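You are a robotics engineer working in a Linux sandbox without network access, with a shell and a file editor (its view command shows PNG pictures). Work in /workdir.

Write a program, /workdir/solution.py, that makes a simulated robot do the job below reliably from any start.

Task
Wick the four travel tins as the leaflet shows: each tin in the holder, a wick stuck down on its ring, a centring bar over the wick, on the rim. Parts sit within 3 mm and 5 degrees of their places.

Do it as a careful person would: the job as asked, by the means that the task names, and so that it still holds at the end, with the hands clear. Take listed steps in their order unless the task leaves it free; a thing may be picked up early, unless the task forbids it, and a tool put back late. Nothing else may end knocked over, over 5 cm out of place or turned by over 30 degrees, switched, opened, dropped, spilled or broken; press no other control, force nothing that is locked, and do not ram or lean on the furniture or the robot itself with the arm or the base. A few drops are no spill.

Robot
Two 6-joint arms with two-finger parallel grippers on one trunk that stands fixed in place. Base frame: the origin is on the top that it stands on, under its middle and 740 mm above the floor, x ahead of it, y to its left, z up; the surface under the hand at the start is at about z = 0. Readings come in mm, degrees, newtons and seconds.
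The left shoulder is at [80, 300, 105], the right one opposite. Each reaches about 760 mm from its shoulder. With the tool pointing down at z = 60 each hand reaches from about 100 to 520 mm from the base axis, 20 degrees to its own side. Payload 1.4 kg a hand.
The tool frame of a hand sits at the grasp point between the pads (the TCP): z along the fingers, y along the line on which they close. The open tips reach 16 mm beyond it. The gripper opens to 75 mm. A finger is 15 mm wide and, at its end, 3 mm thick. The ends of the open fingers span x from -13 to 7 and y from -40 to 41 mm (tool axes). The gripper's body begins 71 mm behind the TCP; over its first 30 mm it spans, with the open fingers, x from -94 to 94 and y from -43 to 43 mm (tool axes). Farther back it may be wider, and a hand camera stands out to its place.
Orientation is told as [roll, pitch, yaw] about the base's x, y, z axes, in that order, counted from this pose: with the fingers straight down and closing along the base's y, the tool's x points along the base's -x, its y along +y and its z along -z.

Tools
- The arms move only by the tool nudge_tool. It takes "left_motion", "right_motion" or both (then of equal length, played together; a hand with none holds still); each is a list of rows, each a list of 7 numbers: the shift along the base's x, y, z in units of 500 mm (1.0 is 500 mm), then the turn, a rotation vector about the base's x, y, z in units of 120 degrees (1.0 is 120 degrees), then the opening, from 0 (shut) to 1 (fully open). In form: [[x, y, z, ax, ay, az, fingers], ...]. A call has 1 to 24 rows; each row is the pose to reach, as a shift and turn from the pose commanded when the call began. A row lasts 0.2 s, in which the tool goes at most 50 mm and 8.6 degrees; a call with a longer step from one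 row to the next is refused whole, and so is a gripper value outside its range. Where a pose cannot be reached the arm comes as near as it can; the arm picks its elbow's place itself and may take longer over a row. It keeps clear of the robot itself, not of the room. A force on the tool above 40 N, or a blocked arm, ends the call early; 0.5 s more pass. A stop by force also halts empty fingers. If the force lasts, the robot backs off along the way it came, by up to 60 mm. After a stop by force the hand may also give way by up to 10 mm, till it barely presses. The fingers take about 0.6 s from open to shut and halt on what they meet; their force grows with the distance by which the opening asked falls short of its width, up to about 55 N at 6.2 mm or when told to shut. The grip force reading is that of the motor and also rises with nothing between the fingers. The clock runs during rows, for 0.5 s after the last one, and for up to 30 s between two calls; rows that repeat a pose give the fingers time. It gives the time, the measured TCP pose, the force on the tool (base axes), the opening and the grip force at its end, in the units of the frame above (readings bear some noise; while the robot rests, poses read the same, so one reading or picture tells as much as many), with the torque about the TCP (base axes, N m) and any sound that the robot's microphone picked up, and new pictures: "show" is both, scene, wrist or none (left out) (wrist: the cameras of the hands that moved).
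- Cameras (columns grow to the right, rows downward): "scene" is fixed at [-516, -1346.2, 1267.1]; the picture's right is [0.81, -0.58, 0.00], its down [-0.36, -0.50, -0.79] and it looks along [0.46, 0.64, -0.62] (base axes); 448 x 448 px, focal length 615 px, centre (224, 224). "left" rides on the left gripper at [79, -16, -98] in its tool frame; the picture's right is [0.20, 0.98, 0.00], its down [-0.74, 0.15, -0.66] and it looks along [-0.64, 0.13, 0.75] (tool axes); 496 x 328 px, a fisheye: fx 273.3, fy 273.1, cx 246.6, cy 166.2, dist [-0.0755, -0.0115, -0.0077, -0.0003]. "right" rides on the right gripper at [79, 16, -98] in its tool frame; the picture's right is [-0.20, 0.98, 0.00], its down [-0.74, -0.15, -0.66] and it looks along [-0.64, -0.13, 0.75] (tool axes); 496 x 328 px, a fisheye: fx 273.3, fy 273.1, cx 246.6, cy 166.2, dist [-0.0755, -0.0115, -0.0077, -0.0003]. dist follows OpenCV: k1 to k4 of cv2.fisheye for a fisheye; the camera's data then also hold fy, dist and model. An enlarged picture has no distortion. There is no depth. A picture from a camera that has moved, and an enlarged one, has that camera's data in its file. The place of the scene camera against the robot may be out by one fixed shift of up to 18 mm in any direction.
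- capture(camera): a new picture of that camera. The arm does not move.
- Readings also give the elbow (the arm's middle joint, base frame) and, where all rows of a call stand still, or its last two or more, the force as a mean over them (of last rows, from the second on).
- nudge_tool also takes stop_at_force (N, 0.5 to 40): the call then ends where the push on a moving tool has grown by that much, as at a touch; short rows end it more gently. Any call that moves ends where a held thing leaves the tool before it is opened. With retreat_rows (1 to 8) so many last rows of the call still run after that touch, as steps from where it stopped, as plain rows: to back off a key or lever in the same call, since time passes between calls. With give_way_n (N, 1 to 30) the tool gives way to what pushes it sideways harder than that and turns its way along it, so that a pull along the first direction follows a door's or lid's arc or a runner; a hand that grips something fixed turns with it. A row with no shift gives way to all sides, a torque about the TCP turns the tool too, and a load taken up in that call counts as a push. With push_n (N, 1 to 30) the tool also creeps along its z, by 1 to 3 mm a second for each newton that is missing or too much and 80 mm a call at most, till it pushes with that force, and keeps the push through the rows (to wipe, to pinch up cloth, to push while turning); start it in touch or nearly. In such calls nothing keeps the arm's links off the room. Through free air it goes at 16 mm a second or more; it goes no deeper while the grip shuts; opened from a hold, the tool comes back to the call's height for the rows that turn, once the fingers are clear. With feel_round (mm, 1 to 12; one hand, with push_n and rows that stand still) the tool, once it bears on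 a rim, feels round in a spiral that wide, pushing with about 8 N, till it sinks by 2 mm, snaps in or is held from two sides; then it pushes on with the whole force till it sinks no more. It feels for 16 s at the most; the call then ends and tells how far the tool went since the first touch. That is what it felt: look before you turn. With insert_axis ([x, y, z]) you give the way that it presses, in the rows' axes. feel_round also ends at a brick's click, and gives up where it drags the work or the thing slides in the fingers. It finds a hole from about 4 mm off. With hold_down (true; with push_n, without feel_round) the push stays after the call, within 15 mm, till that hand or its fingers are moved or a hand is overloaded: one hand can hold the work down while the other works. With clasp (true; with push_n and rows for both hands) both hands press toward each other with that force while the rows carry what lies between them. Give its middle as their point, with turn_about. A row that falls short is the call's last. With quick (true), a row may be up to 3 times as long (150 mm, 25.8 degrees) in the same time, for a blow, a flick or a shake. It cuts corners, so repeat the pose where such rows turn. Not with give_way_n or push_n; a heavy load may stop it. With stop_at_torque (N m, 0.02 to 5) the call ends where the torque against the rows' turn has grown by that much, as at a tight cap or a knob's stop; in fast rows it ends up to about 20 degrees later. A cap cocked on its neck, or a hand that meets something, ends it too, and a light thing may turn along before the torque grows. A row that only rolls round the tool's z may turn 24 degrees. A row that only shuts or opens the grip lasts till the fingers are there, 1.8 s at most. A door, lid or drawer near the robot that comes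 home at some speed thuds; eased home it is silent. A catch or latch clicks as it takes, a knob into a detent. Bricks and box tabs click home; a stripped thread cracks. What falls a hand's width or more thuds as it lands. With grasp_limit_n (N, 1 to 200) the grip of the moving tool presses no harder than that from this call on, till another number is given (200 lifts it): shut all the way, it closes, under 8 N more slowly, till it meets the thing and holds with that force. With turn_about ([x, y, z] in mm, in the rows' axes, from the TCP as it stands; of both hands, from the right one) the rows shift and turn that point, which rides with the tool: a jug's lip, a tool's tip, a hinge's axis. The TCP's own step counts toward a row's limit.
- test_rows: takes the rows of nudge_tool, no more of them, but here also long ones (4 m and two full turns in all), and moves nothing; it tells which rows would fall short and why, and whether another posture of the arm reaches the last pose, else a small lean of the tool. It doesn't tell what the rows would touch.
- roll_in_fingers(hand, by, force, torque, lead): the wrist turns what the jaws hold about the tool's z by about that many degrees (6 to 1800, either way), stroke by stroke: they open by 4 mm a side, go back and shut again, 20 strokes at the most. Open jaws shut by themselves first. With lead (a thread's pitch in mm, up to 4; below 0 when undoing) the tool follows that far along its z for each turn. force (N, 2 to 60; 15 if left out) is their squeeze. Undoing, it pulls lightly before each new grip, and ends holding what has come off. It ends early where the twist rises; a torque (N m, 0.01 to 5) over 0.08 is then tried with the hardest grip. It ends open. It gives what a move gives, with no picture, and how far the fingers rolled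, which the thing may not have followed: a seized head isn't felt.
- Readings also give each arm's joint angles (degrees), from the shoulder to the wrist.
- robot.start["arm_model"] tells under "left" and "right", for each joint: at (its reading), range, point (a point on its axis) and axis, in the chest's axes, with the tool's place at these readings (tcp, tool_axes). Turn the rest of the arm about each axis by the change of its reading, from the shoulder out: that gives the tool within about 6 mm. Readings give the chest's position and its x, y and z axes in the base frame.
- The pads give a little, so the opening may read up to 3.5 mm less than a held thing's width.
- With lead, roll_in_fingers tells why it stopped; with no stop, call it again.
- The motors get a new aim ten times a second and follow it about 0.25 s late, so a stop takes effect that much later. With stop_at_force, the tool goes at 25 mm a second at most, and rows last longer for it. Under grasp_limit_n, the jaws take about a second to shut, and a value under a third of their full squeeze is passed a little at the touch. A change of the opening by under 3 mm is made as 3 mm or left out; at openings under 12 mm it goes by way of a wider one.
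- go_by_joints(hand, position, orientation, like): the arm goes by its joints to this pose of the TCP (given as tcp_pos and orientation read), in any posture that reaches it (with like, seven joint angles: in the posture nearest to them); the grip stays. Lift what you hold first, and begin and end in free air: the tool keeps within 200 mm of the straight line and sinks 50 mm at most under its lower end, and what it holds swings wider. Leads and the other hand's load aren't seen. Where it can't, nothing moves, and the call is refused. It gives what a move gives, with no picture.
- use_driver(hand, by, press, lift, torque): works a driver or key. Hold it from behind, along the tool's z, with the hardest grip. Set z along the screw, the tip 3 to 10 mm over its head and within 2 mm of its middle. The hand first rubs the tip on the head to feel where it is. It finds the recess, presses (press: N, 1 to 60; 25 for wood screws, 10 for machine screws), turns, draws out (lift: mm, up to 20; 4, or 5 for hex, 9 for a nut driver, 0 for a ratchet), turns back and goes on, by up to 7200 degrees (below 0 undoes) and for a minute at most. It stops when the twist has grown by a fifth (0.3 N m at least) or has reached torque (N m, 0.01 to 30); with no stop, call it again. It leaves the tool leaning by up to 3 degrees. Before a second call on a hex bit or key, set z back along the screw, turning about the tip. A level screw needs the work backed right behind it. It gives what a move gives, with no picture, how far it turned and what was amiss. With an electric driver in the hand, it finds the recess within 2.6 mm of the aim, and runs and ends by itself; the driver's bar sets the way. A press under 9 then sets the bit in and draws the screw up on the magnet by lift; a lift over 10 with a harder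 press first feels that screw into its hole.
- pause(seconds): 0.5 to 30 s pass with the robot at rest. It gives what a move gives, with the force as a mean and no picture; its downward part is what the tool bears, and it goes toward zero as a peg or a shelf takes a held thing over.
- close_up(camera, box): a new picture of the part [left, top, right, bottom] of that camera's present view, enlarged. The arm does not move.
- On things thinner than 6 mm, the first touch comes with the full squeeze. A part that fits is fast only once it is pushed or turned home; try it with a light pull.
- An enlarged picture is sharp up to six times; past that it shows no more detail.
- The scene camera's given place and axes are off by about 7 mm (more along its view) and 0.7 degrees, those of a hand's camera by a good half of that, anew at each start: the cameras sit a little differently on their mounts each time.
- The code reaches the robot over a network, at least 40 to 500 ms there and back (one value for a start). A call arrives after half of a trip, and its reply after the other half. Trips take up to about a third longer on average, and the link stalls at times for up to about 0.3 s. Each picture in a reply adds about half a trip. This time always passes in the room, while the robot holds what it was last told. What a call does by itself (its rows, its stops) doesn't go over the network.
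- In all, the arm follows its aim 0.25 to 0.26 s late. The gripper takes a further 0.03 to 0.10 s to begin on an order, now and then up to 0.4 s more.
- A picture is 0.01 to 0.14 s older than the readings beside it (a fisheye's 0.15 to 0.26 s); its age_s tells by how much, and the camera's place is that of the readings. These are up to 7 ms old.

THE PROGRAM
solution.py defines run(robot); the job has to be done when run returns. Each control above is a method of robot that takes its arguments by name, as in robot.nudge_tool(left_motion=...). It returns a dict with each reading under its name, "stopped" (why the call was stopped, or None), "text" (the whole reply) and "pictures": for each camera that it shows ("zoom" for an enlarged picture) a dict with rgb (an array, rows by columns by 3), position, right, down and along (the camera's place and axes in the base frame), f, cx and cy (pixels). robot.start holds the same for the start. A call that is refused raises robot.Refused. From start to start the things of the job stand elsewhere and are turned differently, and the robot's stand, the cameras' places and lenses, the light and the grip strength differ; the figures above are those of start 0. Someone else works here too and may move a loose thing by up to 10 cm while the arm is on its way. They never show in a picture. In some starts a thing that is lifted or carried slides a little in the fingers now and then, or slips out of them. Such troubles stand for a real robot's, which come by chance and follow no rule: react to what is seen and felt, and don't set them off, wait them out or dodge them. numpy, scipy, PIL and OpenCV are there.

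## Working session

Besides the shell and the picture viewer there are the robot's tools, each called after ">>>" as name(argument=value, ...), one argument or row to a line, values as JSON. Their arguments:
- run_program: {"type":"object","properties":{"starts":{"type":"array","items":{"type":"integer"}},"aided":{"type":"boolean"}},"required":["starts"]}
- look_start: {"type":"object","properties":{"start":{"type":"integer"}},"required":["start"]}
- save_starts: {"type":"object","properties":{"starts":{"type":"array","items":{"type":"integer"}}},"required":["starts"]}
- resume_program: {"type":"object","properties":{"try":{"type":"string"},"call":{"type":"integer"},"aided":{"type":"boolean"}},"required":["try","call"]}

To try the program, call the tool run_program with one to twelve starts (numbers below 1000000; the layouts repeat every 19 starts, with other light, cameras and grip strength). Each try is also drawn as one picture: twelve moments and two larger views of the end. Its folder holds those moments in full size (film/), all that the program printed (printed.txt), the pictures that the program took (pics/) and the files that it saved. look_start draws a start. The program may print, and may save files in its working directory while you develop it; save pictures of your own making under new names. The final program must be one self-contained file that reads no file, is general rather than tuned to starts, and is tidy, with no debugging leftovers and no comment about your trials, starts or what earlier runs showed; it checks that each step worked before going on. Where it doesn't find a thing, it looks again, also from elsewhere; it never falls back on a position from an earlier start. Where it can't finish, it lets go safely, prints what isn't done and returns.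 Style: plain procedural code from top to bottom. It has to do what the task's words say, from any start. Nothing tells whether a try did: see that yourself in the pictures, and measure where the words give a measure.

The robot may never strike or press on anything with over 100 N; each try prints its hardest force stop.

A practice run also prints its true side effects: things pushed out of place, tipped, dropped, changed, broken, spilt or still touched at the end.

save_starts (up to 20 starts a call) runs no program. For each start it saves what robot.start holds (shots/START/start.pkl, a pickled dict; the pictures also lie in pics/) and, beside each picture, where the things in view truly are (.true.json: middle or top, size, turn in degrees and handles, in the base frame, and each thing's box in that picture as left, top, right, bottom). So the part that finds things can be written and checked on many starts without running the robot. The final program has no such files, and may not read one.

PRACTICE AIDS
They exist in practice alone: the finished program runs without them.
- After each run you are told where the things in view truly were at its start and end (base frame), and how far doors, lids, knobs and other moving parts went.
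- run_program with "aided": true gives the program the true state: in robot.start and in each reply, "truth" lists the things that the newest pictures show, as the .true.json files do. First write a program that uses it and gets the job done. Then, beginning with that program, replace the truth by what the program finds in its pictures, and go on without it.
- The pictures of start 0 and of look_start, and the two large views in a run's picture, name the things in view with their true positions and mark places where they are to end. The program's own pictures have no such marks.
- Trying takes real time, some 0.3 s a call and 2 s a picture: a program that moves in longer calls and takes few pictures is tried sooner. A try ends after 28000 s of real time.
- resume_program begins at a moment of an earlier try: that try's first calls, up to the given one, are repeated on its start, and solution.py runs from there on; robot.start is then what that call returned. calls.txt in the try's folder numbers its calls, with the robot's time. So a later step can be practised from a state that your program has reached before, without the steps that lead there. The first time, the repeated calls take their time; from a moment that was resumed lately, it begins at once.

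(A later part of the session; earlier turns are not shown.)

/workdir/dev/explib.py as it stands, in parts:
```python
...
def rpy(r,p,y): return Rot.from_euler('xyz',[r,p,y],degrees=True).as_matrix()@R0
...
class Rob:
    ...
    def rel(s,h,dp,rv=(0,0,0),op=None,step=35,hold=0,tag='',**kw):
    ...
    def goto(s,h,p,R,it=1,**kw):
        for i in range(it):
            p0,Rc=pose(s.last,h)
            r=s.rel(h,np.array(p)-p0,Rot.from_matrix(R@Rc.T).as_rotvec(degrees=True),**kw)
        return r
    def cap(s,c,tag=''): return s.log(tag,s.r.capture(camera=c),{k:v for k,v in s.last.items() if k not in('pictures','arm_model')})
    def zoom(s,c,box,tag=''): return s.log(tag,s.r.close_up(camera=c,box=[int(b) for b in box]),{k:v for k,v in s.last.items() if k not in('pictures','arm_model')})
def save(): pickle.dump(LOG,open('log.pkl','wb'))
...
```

View /workdir/pics/z.png

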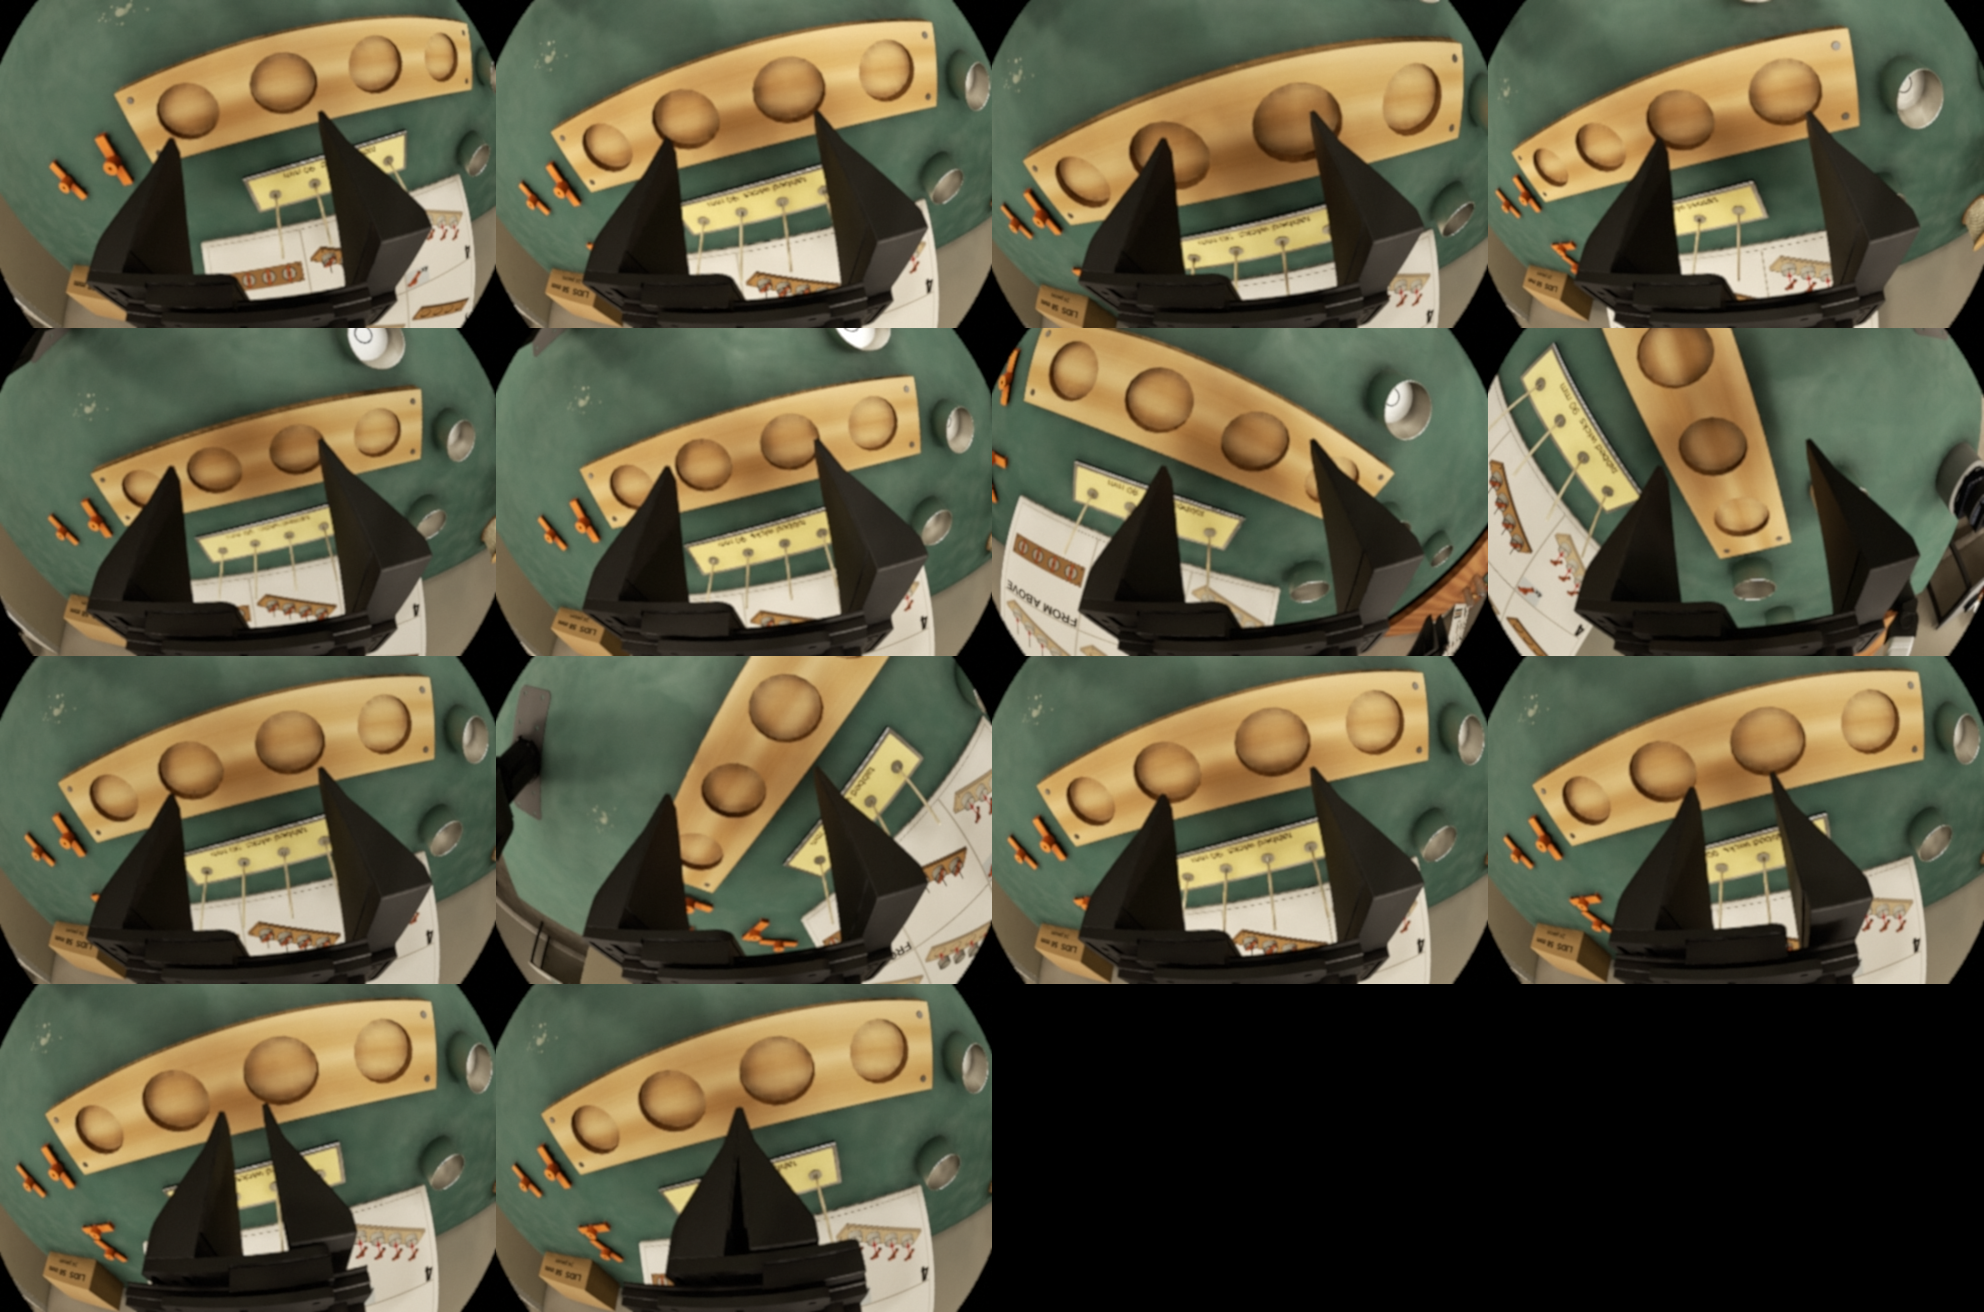

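```bash
cd /workdir; python3 -c "
import cv2,numpy as np,glob,json
fs=sorted(glob.glob('runs/003_start4/pics/*zoom.png'))
print(fs)
for f in fs[:2]+fs[-2:]: print(open(f.replace('png','json')).read())
ims=[cv2.imread(f) for f in [fs[1],fs[2],fs[-5],fs[-4],fs[-2],fs[-1]]]
cv2.imwrite('pics/z.png',np.vstack([np.hstack(ims[r*3:r*3+3]) for r in range(2)]))
"
```

```text
['runs/003_start4/pics/006_zoom.png', 'runs/003_start4/pics/012_zoom.png', 'runs/003_start4/pics/018_zoom.png', 'runs/003_start4/pics/023_zoom.png', 'runs/003_start4/pics/029_zoom.png', 'runs/003_start4/pics/035_zoom.png', 'runs/003_start4/pics/040_zoom.png', 'runs/003_start4/pics/046_zoom.png', 'runs/003_start4/pics/052_zoom.png', 'runs/003_start4/pics/058_zoom.png', 'runs/003_start4/pics/148_zoom.png', 'runs/003_start4/pics/151_zoom.png', 'runs/003_start4/pics/154_zoom.png', 'runs/003_start4/pics/158_zoom.png', 'runs/003_start4/pics/159_zoom.png']
{"position": [221.5, -232.5, 228.3], "right": [0.2038, 0.979, -0.0034], "down": [0.7404, -0.1519, 0.6547], "along": [0.6405, -0.136, -0.7558], "f": 475.9, "cx": 243.9, "cy": 392.1, "age_s": 0.227}
{"position": [221.2, -143.0, 208.2], "right": [0.21, 0.9777, -0.0009], "down": [0.736, -0.1575, 0.6585], "along": [0.6436, -0.139, -0.7526], "f": 475.9, "cx": 243.9, "cy": 392.1, "age_s": 0.228}
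{"position": [229.5, -135.6, 204.8], "right": [0.1989, 0.98, 0.0034], "down": [0.7394, -0.1523, 0.6558], "along": [0.6433, -0.128, -0.7549], "f": 586.9, "cx": 238.3, "cy": 209.3, "age_s": 0.232}
{"position": [229.5, -135.6, 204.8], "right": [0.1989, 0.98, 0.0034], "down": [0.7394, -0.1523, 0.6558], "along": [0.6433, -0.128, -0.755], "f": 1539.4, "cx": 242.5, "cy": 387.4, "age_s": 0.252}
```

View /workdir/pics/z.png

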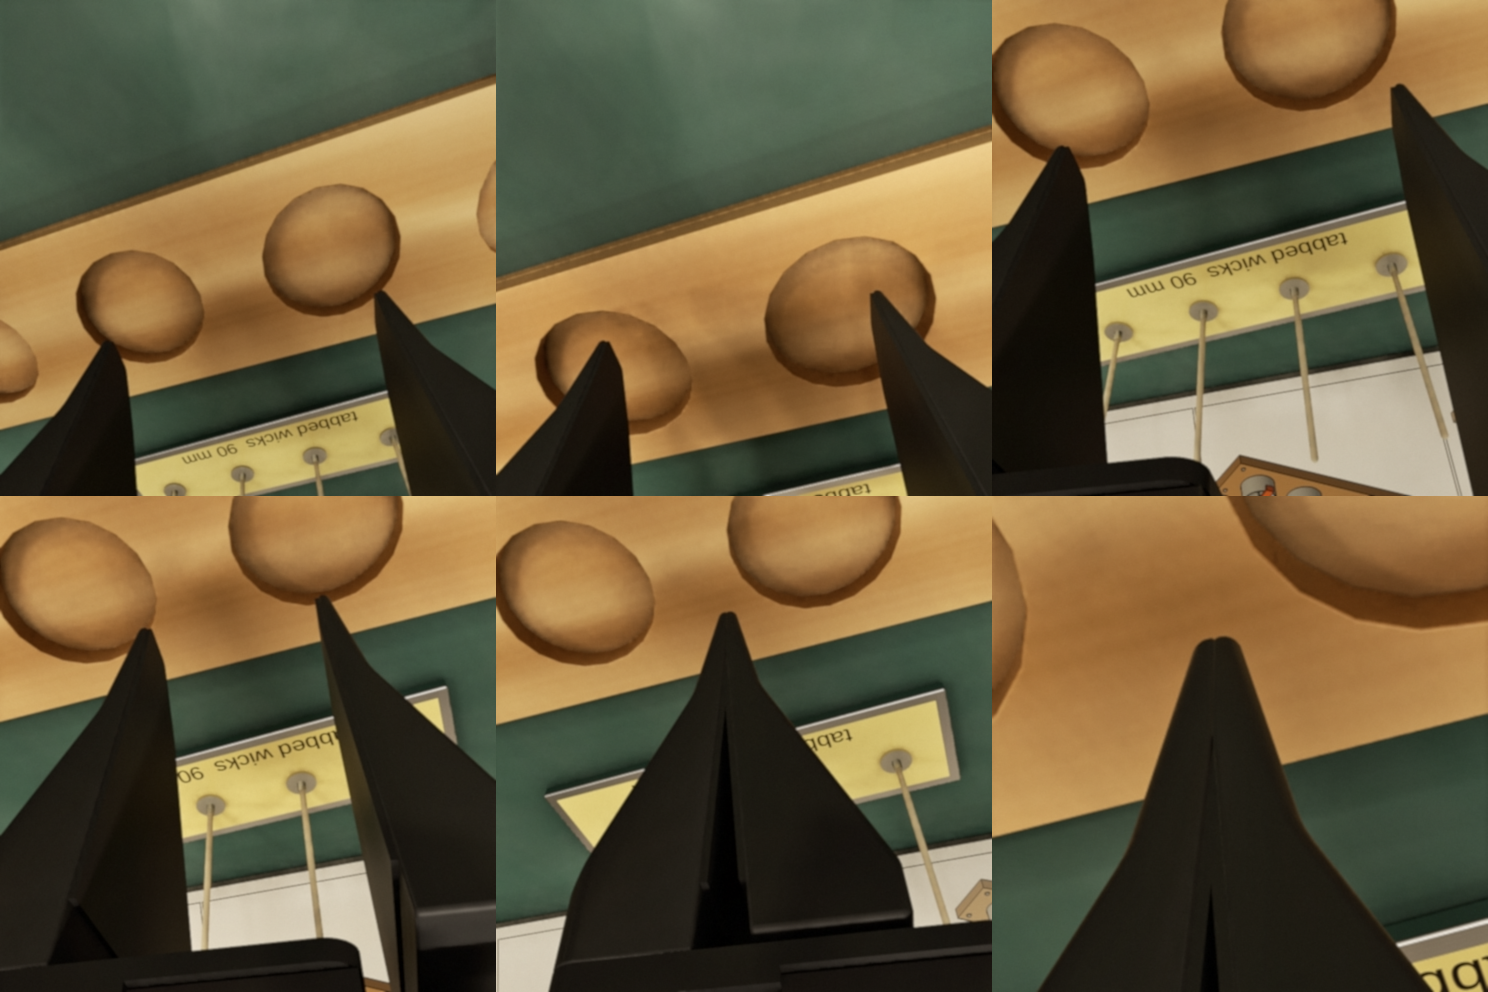

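```bash
cd /workdir/dev; cat > e2.py <<'E'
def proj(pic,P):
    d=np.array(P)-pic['position']; c=np.array([d@pic['right'],d@pic['down'],d@pic['along']])
    if pic.get('model')=='fisheye':
        r=np.hypot(c[0],c[1]); t=np.arctan2(r,c[2]); k=pic['dist']; td=t*(1+k[0]*t**2+k[1]*t**4+k[2]*t**6+k[3]*t**8)
        return np.array([pic['cx']+pic['f']*td*c[0]/r,pic['cy']+pic['f']*td*c[1]/r])
    return np.array([pic['cx']+pic['f']*c[0]/c[2],pic['cy']+pic['f']*c[1]/c[2]])
def run(robot):
    b=Rob(robot); h='right'
    sc=robot.start['pictures']['scene']
    def zs(P,w=38,tag='sz'):
        u=proj(sc,P); b.zoom('scene',[u[0]-w,u[1]-w,u[0]+w,u[1]+w],tag)
    def zh(h,P,w=42):
        pic=b.cap(h,'view')['pictures'][h]
        u=proj(pic,P); u=np.clip(u,w,[496-w,328-w]); b.zoom(h,[u[0]-w,u[1]-w,u[0]+w,u[1]+w],'hz')
    try:
        for P in [(290,-20,10),(295,-120,10),(300,-220,10),(305,-330,10),(349,-421,10),(446,-116,50),(213,-37,19),(325,254,19),(454,-260,50)]: zs(P)
        zs((400,-298,180),50)
        b.goto(h,[349,-421,60],rpy(0,0,0),it=2); zh(h,(349,-421,11),60)
        b.goto(h,[349,-421,45],rpy(0,0,-80),it=2); zh(h,(349,-421,11),60)
        b.goto(h,[349,-421,120],rpy(0,0,0),it=1)
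        b.goto(h,[360,-236,80],rpy(0,0,0),it=2); zh(h,(452,-236,50),70)
        b.goto(h,[300,-100,120],rpy(0,0,0),it=1)
        b.goto(h,[213,-37,90],rpy(0,0,0),it=2); zh(h,(213,-37,19),65)
        b.goto(h,[270,-37,90],rpy(0,0,0),it=2); zh(h,(213,-37,19),60)
        b.goto(h,[270,-60,120],rpy(0,0,0),it=2)
        zs((270,-60,160),50)
        b.rel(h,[0,0,0],op=0.0,hold=2)
        zs((270,-60,140),38)
        b.goto('left',[300,150,130],rpy(0,0,-90),it=2); zh('left',(270,-60,170),90); zh('left',(270,-60,130),42)
        b.rel(h,[0,0,0],op=1.0,hold=2)
        b.goto(h,[270,-60,120],rpy(0,0,90),it=2); zh('left',(270,-60,170),90)
        b.rel(h,[0,0,0],op=0.0,hold=2); zh('left',(270,-60,130),42)
    finally:
        save()
E
cat explib.py e2.py > ../solution.py
cat > mont.py <<'E'
import cv2,numpy as np,glob,sys
def mont(ims,cols,out='/workdir/pics/z.png',size=None):
    if size: ims=[cv2.resize(i,size,interpolation=cv2.INTER_AREA) for i in ims]
    H=max(i.shape[0] for i in ims); W=max(i.shape[1] for i in ims)
    ims=[cv2.copyMakeBorder(i,0,H-i.shape[0],0,W-i.shape[1],cv2.BORDER_CONSTANT) for i in ims]
    while len(ims)%cols: ims.append(ims[0]*0)
    cv2.imwrite(out,np.vstack([np.hstack(ims[r:r+cols]) for r in range(0,len(ims),cols)]))
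if __name__=='__main__':
    fs=sorted(glob.glob(sys.argv[1])); cols=int(sys.argv[2])
    if len(sys.argv)>3: fs=eval('fs['+sys.argv[3]+']')
    ims=[]
    for f in fs:
        i=cv2.imread(f); cv2.putText(i,f.split('/')[-1][:-4],(3,14),0,0.5,(0,255,255),1); ims.append(i)
    mont(ims,cols)
E
```

```text
(no output)
```

>>> run_program(
  starts=[4],
)

```text
start 4: the program crashed; ended at 2 s after 8 calls; force stops 0; side effects: none; picture: runs/004_start4/film.png
truly, at the start (base frame, mm): travel tin middle [325.0, 254.0, 19.0], turned 13.0 degrees; tabbed wick middle [446.0, -116.0, 51.0], turned 93.0 degrees; centring bar middle [349.0, -421.0, 11.0], turned 179.0 degrees; travel tin middle [471.0, 48.0, 19.0], turned -101.0 degrees; tabbed wick middle [449.0, -164.0, 51.0], turned 93.0 degrees; centring bar middle [538.0, -472.0, 11.0], turned 14.0 degrees; travel tin middle [337.0, 78.0, 19.0], turned -131.0 degrees; tabbed wick middle [451.0, -212.0, 51.0], turned 93.0 degrees; centring bar middle [475.0, -449.0, 11.0], turned 93.0 degrees; travel tin middle [213.0, -37.0, 19.0], turned -79.0 degrees; tabbed wick middle [454.0, -260.0, 51.0], turned 93.0 degrees; centring bar middle [352.0, -519.0, 11.0], turned 15.0 degrees; wick plate middle [445.0, -188.0, 3.0], turned -87.0 degrees; leaflet middle [619.0, -175.0, 133.0], turned -90.0 degrees; wick spool middle [630.0, 325.0, 40.0], turned 90.0 degrees; lid carton middle [630.0, -655.0, 40.0], turned -97.0 degrees
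truly, at the end (base frame, mm): travel tin middle [325.0, 254.0, 19.0], turned 13.0 degrees; tabbed wick middle [446.0, -116.0, 51.0], turned 93.0 degrees; centring bar middle [349.0, -421.0, 11.0], turned 179.0 degrees; travel tin middle [471.0, 48.0, 19.0], turned -101.0 degrees; tabbed wick middle [449.0, -164.0, 51.0], turned 93.0 degrees; centring bar middle [538.0, -472.0, 11.0], turned 14.0 degrees; travel tin middle [337.0, 78.0, 19.0], turned -131.0 degrees; tabbed wick middle [451.0, -212.0, 51.0], turned 93.0 degrees; centring bar middle [475.0, -449.0, 11.0], turned 93.0 degrees; travel tin middle [213.0, -37.0, 19.0], turned -79.0 degrees; tabbed wick middle [454.0, -260.0, 51.0], turned 93.0 degrees; centring bar middle [352.0, -519.0, 11.0], turned 15.0 degrees; wick plate middle [445.0, -188.0, 3.0], turned -87.0 degrees; leaflet middle [619.0, -175.0, 133.0], turned -90.0 degrees; wick spool middle [630.0, 325.0, 40.0], turned 90.0 degrees; lid carton middle [630.0, -655.0, 40.0], turned -97.0 degrees
Traceback (most recent call last):
  File "solution.py", line 47, in run
    for P in [(290,-20,10),(295,-120,10),(300,-220,10),(305,-330,10),(349,-421,10),(446,-116,50),(213,-37,19),(325,254,19),(454,-260,50)]: zs(P)
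                                                                                                                                           ~~^^^
  File "solution.py", line 42, in zs
    u=proj(sc,P); b.zoom('scene',[u[0]-w,u[1]-w,u[0]+w,u[1]+w],tag)
                  ~~~~~~^^^^^^^^^^^^^^^^^^^^^^^^^^^^^^^^^^^^^^^^^^^
  File "solution.py", line 29, in zoom
    def zoom(s,c,box,tag=''): return s.log(tag,s.r.close_up(camera=c,box=[int(b) for b in box]),{k:v for k,v in s.last.items() if k not in('pictures','arm_model')})
                                               ~~~~~~~~~~~~^^^^^^^^^^^^^^^^^^^^^^^^^^^^^^^^^^^^
Refused: -10 is not a number from 0 to 448
```

```bash
cd /workdir/dev; sed -i 's/u=proj(sc,P); b.zoom/u=np.clip(proj(sc,P),w,448-w); b.zoom/' e2.py; cat explib.py e2.py > ../solution.py
```

```text
(no output)
```

>>> run_program(
  starts=[4],
  aided=true,
)

```text
start 4: the program ran to its end; ended at 38 s after 51 calls; force stops 0; side effects: none; picture: runs/005_start4/film.png
truly, at the start (base frame, mm): travel tin middle [325.0, 254.0, 19.0], turned 13.0 degrees; tabbed wick middle [446.0, -116.0, 51.0], turned 93.0 degrees; centring bar middle [349.0, -421.0, 11.0], turned 179.0 degrees; travel tin middle [471.0, 48.0, 19.0], turned -101.0 degrees; tabbed wick middle [449.0, -164.0, 51.0], turned 93.0 degrees; centring bar middle [538.0, -472.0, 11.0], turned 14.0 degrees; travel tin middle [337.0, 78.0, 19.0], turned -131.0 degrees; tabbed wick middle [451.0, -212.0, 51.0], turned 93.0 degrees; centring bar middle [475.0, -449.0, 11.0], turned 93.0 degrees; travel tin middle [213.0, -37.0, 19.0], turned -79.0 degrees; tabbed wick middle [454.0, -260.0, 51.0], turned 93.0 degrees; centring bar middle [352.0, -519.0, 11.0],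 turned 15.0 degrees; wick plate middle [445.0, -188.0, 3.0], turned -87.0 degrees; leaflet middle [619.0, -175.0, 133.0], turned -90.0 degrees; wick spool middle [630.0, 325.0, 40.0], turned 90.0 degrees; lid carton middle [630.0, -655.0, 40.0], turned -97.0 degrees
truly, at the end (base frame, mm): travel tin middle [325.0, 254.0, 19.0], turned 13.0 degrees; tabbed wick middle [446.0, -116.0, 51.0], turned 93.0 degrees; centring bar middle [349.0, -421.0, 11.0], turned 179.0 degrees; travel tin middle [471.0, 48.0, 19.0], turned -101.0 degrees; centring bar middle [538.0, -472.0, 11.0], turned 14.0 degrees; travel tin middle [337.0, 78.0, 19.0], turned -131.0 degrees; tabbed wick middle [451.0, -212.0, 51.0], turned 93.0 degrees; centring bar middle [475.0, -449.0, 11.0], turned 93.0 degrees; travel tin middle [213.0, -37.0, 19.0], turned -79.0 degrees; tabbed wick middle [454.0, -260.0, 51.0], turned 93.0 degrees; centring bar middle [352.0, -519.0, 11.0], turned 15.0 degrees; wick plate middle [445.0, -188.0, 3.0], turned -87.0 degrees; leaflet middle [619.0, -175.0, 133.0], turned -90.0 degrees; wick spool middle [630.0, 325.0, 40.0], turned 90.0 degrees
```

```bash
cd /workdir; python3 dev/mont.py 'runs/005_start4/pics/*zoom.png' 4 :12; cp pics/z.png pics/z1.png;  python3 dev/mont.py 'runs/005_start4/pics/*zoom.png' 4 12:
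```

```text
(no output)
```

View /workdir/pics/z1.png

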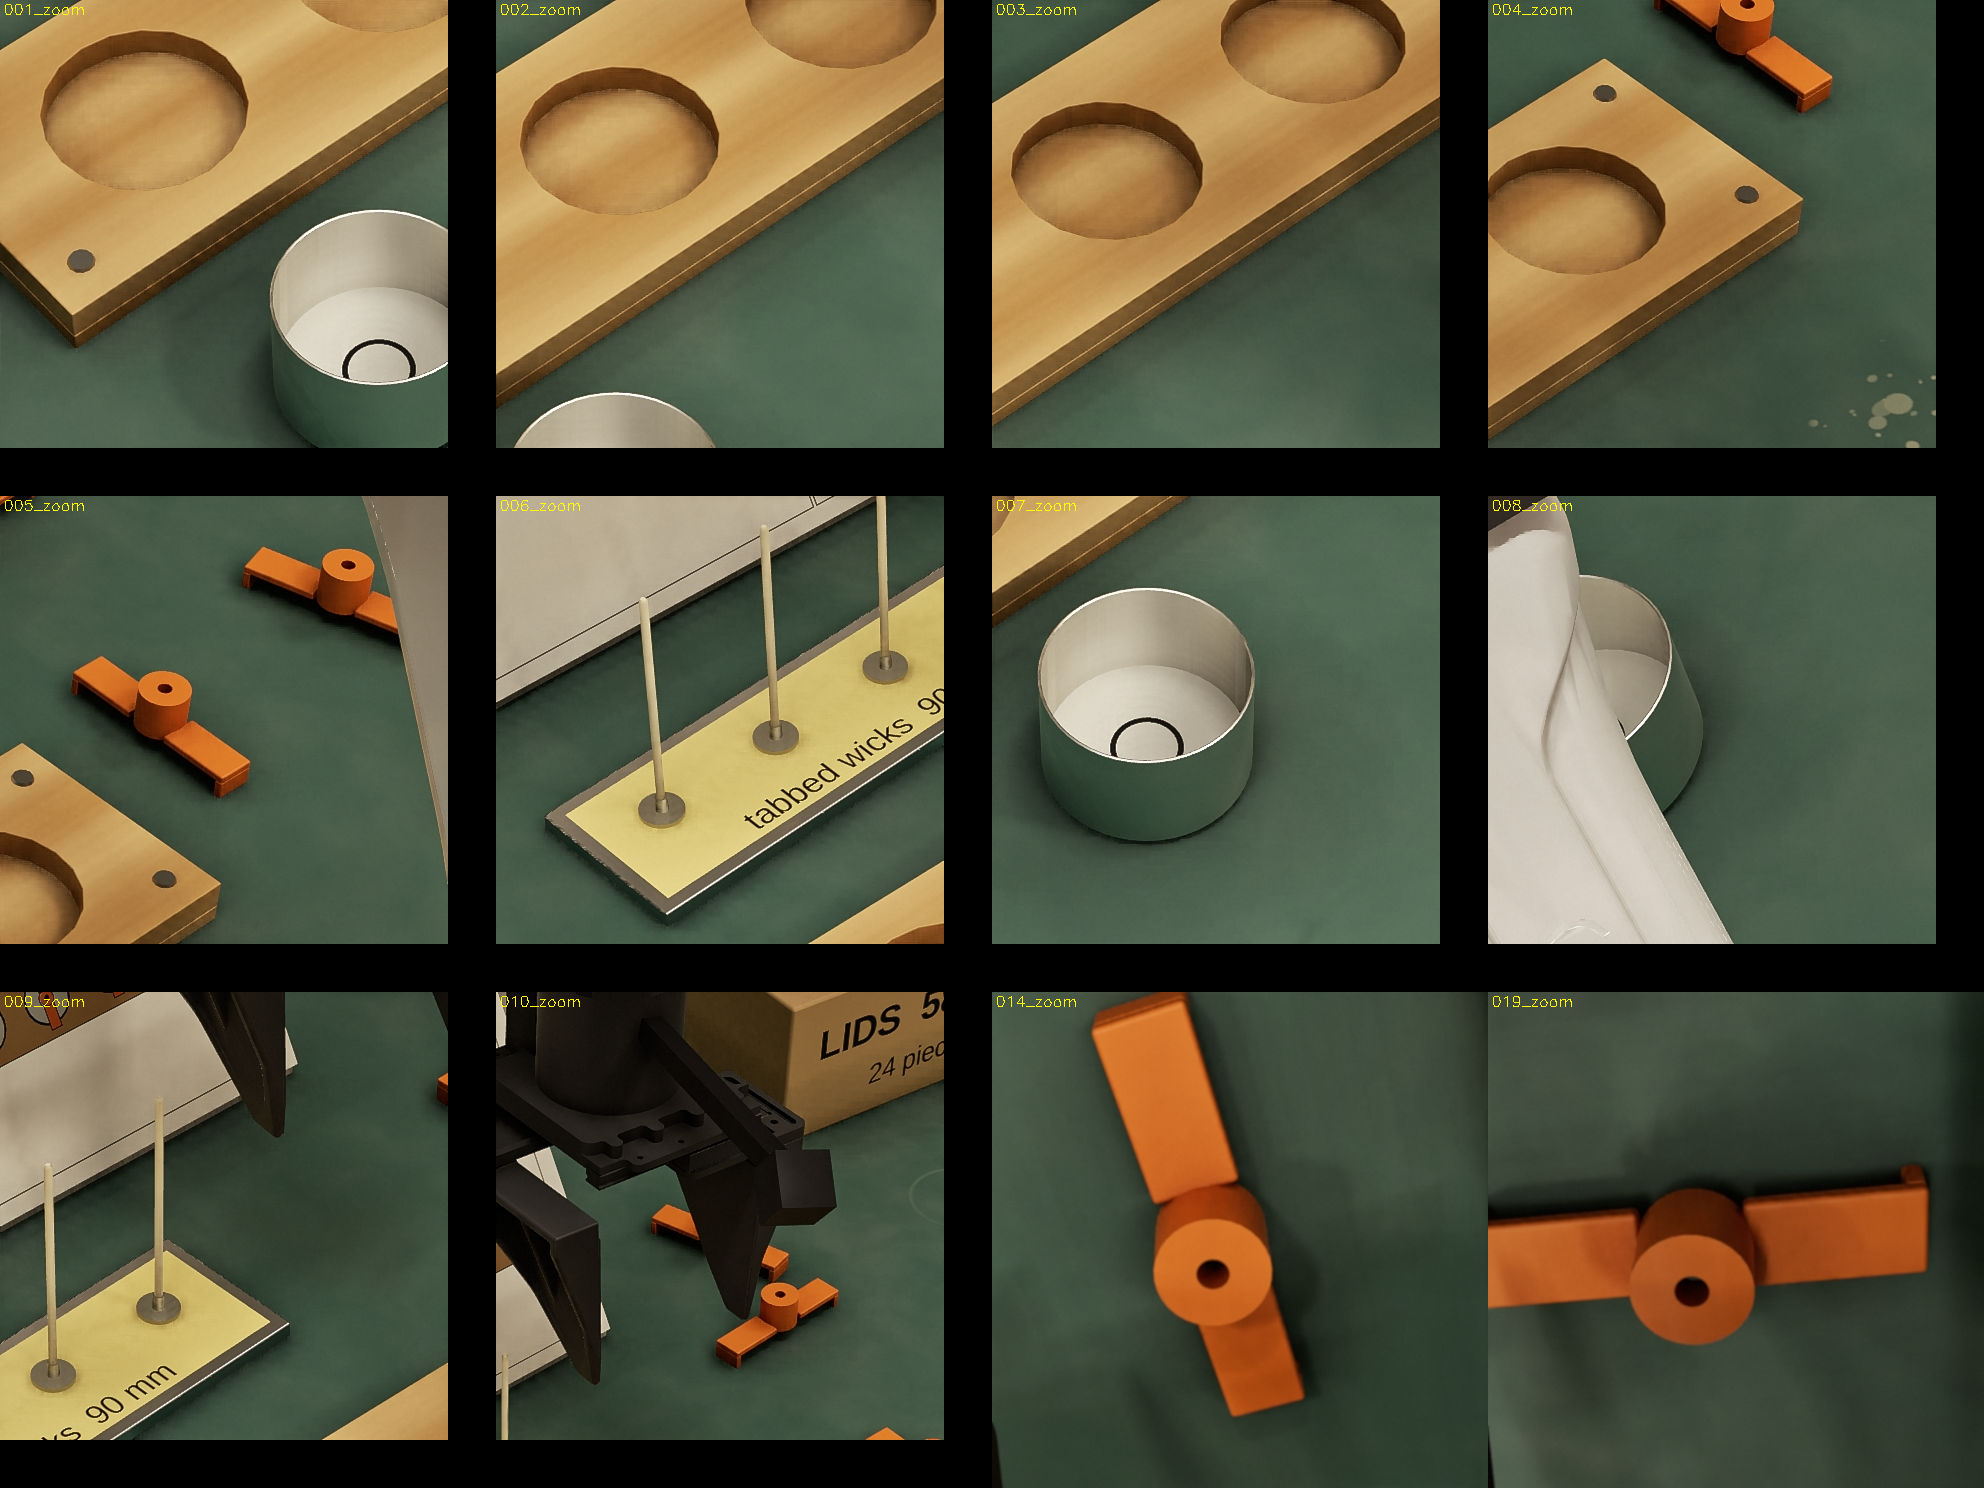

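View /workdir/pics/z.png

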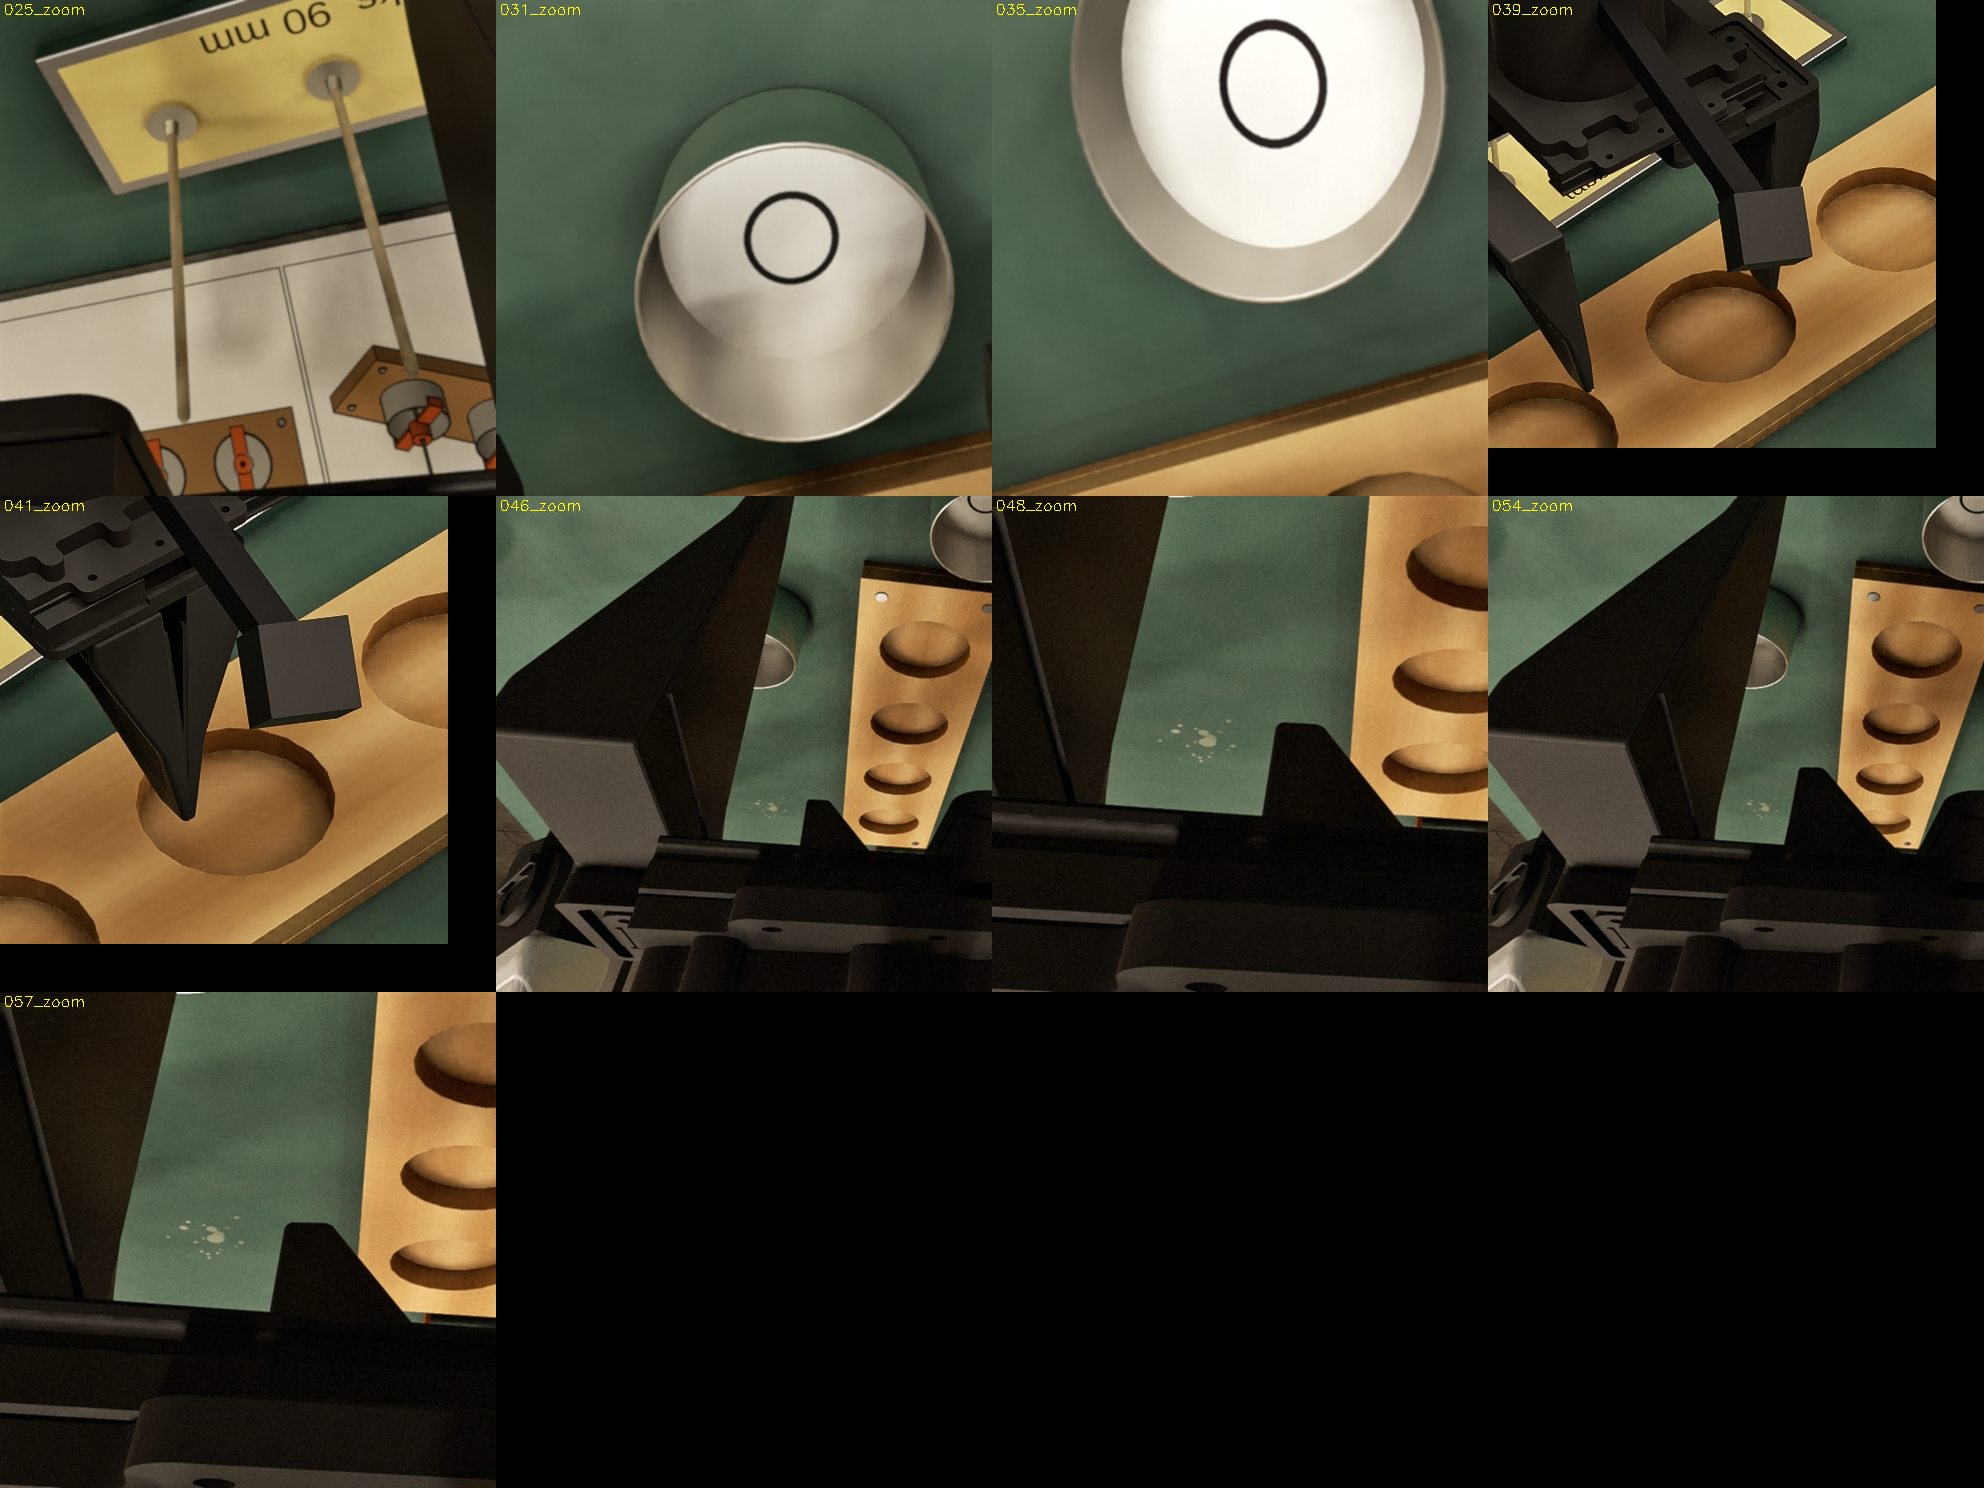

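```bash
cd /workdir/dev; cat > geo.py <<'E'
import numpy as np, pickle, cv2, json
from scipy.spatial.transform import Rotation as Rot
from scipy.optimize import least_squares
R0=np.diag([-1.,1,-1])
def rpy(r,p,y): return Rot.from_euler('xyz',[r,p,y],degrees=True).as_matrix()@R0
def loadpic(f):
    p=json.load(open(f+'.json')); p={k:(np.array(v) if isinstance(v,list) else v) for k,v in p.items()}
    p['rgb']=cv2.imread(f+'.png')[:,:,::-1].copy(); return p
def camT(p):
    T=np.eye(4); M=np.c_[p['right'],p['down'],p['along']]; u,_,v=np.linalg.svd(M); T[:3,:3]=u@v; T[:3,3]=p['position']; return T
def pix(p,c):
    c=np.atleast_2d(c)
    if p.get('model')=='fisheye':
        r=np.hypot(c[:,0],c[:,1])+1e-12; t=np.arctan2(r,c[:,2]); k=p['dist']; td=t*(1+k[0]*t**2+k[1]*t**4+k[2]*t**6+k[3]*t**8)
        return np.c_[p['cx']+p['f']*td*c[:,0]/r,p['cy']+p['fy']*td*c[:,1]/r]
    return np.c_[p['cx']+p['f']*c[:,0]/c[:,2],p['cy']+p['f']*c[:,1]/c[:,2]]
def proj(p,T,P): return pix(p,(np.atleast_2d(P)-T[:3,3])@T[:3,:3])
def rays(p,u):
    u=np.atleast_2d(u).astype(float)
    x=(u[:,0]-p['cx'])/p['f']; y=(u[:,1]-p['cy'])/p.get('fy',p['f'])
    if p.get('model')=='fisheye':
        td=np.hypot(x,y)+1e-12; t=td.copy(); k=p['dist']
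        for i in range(20): t=td/(1+k[0]*t**2+k[1]*t**4+k[2]*t**6+k[3]*t**8)
        return np.c_[np.sin(t)*x/td,np.sin(t)*y/td,np.cos(t)]
    d=np.c_[x,y,np.ones(len(x))]; return d/np.linalg.norm(d,axis=1)[:,None]
def onplane(p,T,u,z):
    d=rays(p,u)@T[:3,:3].T; return T[:3,3]+d*((z-T[2,3])/d[:,2])[:,None]
def pert(T,x):
    M=T.copy(); M[:3,:3]=Rot.from_rotvec(x[3:6],degrees=True).as_matrix()@T[:3,:3]; M[:3,3]+=x[:3]; return M
E
cat > m1.py <<'E'
from geo import *
D='../runs/005_start4/pics/'
P={i:loadpic(D+'%03d_zoom'%i) for i in range(1,11)}
obs=[(5,(164,192),(349,-421,22)),(5,(348,69),(352,-519,22)),(6,(148,102),(446,-116,96)),(6,(269,30),(449,-164,96)),(6,(165,313),(446,-116,8)),(6,(279,241),(449,-164,8)),(6,(389,170),(451,-212,8)),(7,(154,179),(213,-37,38)),(7,(154,250),(213,-37,1)),(9,(159,315),(454,-260,8)),(9,(160,106),(454,-260,96)),(10,(284,302),(475,-449,22))]
T0=camT(P[1])
def res(x): 
    T=pert(T0,x); return np.r_[np.concatenate([proj(P[i],T,X)[0]-u for i,u,X in obs]),x[:3]/5,x[3:]/0.5]
s=least_squares(res,np.zeros(6)); print(s.x.round(2),s.fun.round(1)); T=pert(T0,s.x)
for i,u0,u1 in [(1,(75,347),(73,316)),(4,(310,229),(314,198)),(1,(75,347),(74,335))]:
    B=onplane(P[i],T,u0,0)[0]
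    zs=np.arange(0,30,.1); e=[np.linalg.norm(proj(P[i],T,B+[0,0,z])[0]-u1) for z in zs]; print(B,zs[np.argmin(e)],min(e))
for z in (16,18):
  print(z)
  for i,u in [(1,(73,316)),(4,(116,59)),(4,(314,198)),(1,(81,260)),(4,(116,93)),(4,(258,194)),(1,(41,112)),(1,(248,106)),(1,(145,30)),(1,(145,190)),(2,(24,140)),(2,(223,140)),(3,(20,170)),(3,(210,170)),(3,(229,40)),(3,(413,40))]:
    print(i,u,onplane(P[i],T,u,z)[0].round(1))
np.save('Tscene4.npy',T)
E
python3 m1.py
```

```text
[-9.35 -7.76 -0.12 -0.27  0.32 -0.27] [-1.1  0.1  0.3  0.5  0.   0.9 -1.  -0.4  1.7 -0.6  0.8 -2.1  1.4 -0.1
 -0.4 -4.4  0.4  6.2 -0.2 -0.8 -0.5 -0.3 -1.7  1.  -1.9 -1.6 -0.  -0.5
  0.6 -0.5]
[275.31737525  20.00123372   0.        ] 14.200000000000001 1.4549528013630912
[ 276.38617595 -371.9295406     0.        ] 13.700000000000001 1.3817581103326986
[275.31737525  20.00123372   0.        ] 5.5 0.3482846950601781
16
1 (73, 316) [273.9  20.4  16. ]
4 (116, 59) [ 364.6 -369.7   16. ]
4 (314, 198) [ 275.3 -369.7   16. ]
1 (81, 260) [287.8   7.1  16. ]
4 (116, 93) [ 352.6 -357.5   16. ]
4 (258, 194) [ 288.4 -357.4   16. ]
1 (41, 112) [337.7 -16.4  16. ]
1 (248, 106) [300.7 -62.7  16. ]
1 (145, 30) [342.9 -58.1  16. ]
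1 (145, 190) [295.7 -21.4  16. ]
2 (24, 140) [ 338.6 -107.    16. ]
2 (223, 140) [ 299.9 -152.    16. ]
3 (20, 170) [ 338.6 -197.3   16. ]
3 (210, 170) [ 300.2 -241.9   16. ]
3 (229, 40) [ 338.4 -287.1   16. ]
3 (413, 40) [ 299.8 -331.9   16. ]
18
1 (73, 316) [272.7  21.2  18. ]
4 (116, 59) [ 363.1 -368.    18. ]
4 (314, 198) [ 274.  -367.9   18. ]
1 (81, 260) [286.5   8.   18. ]
4 (116, 93) [ 351.1 -355.8   18. ]
4 (258, 194) [ 287.1 -355.6   18. ]
1 (41, 112) [336.3 -15.5  18. ]
1 (248, 106) [299.4 -61.7  18. ]
1 (145, 30) [341.4 -57.1  18. ]
1 (145, 190) [294.4 -20.5  18. ]
2 (24, 140) [ 337.2 -105.9   18. ]
2 (223, 140) [ 298.6 -150.7   18. ]
3 (20, 170) [ 337.1 -196.    18. ]
3 (210, 170) [ 298.9 -240.5   18. ]
3 (229, 40) [ 336.9 -285.5   18. ]
3 (413, 40) [ 298.5 -330.2   18. ]
```

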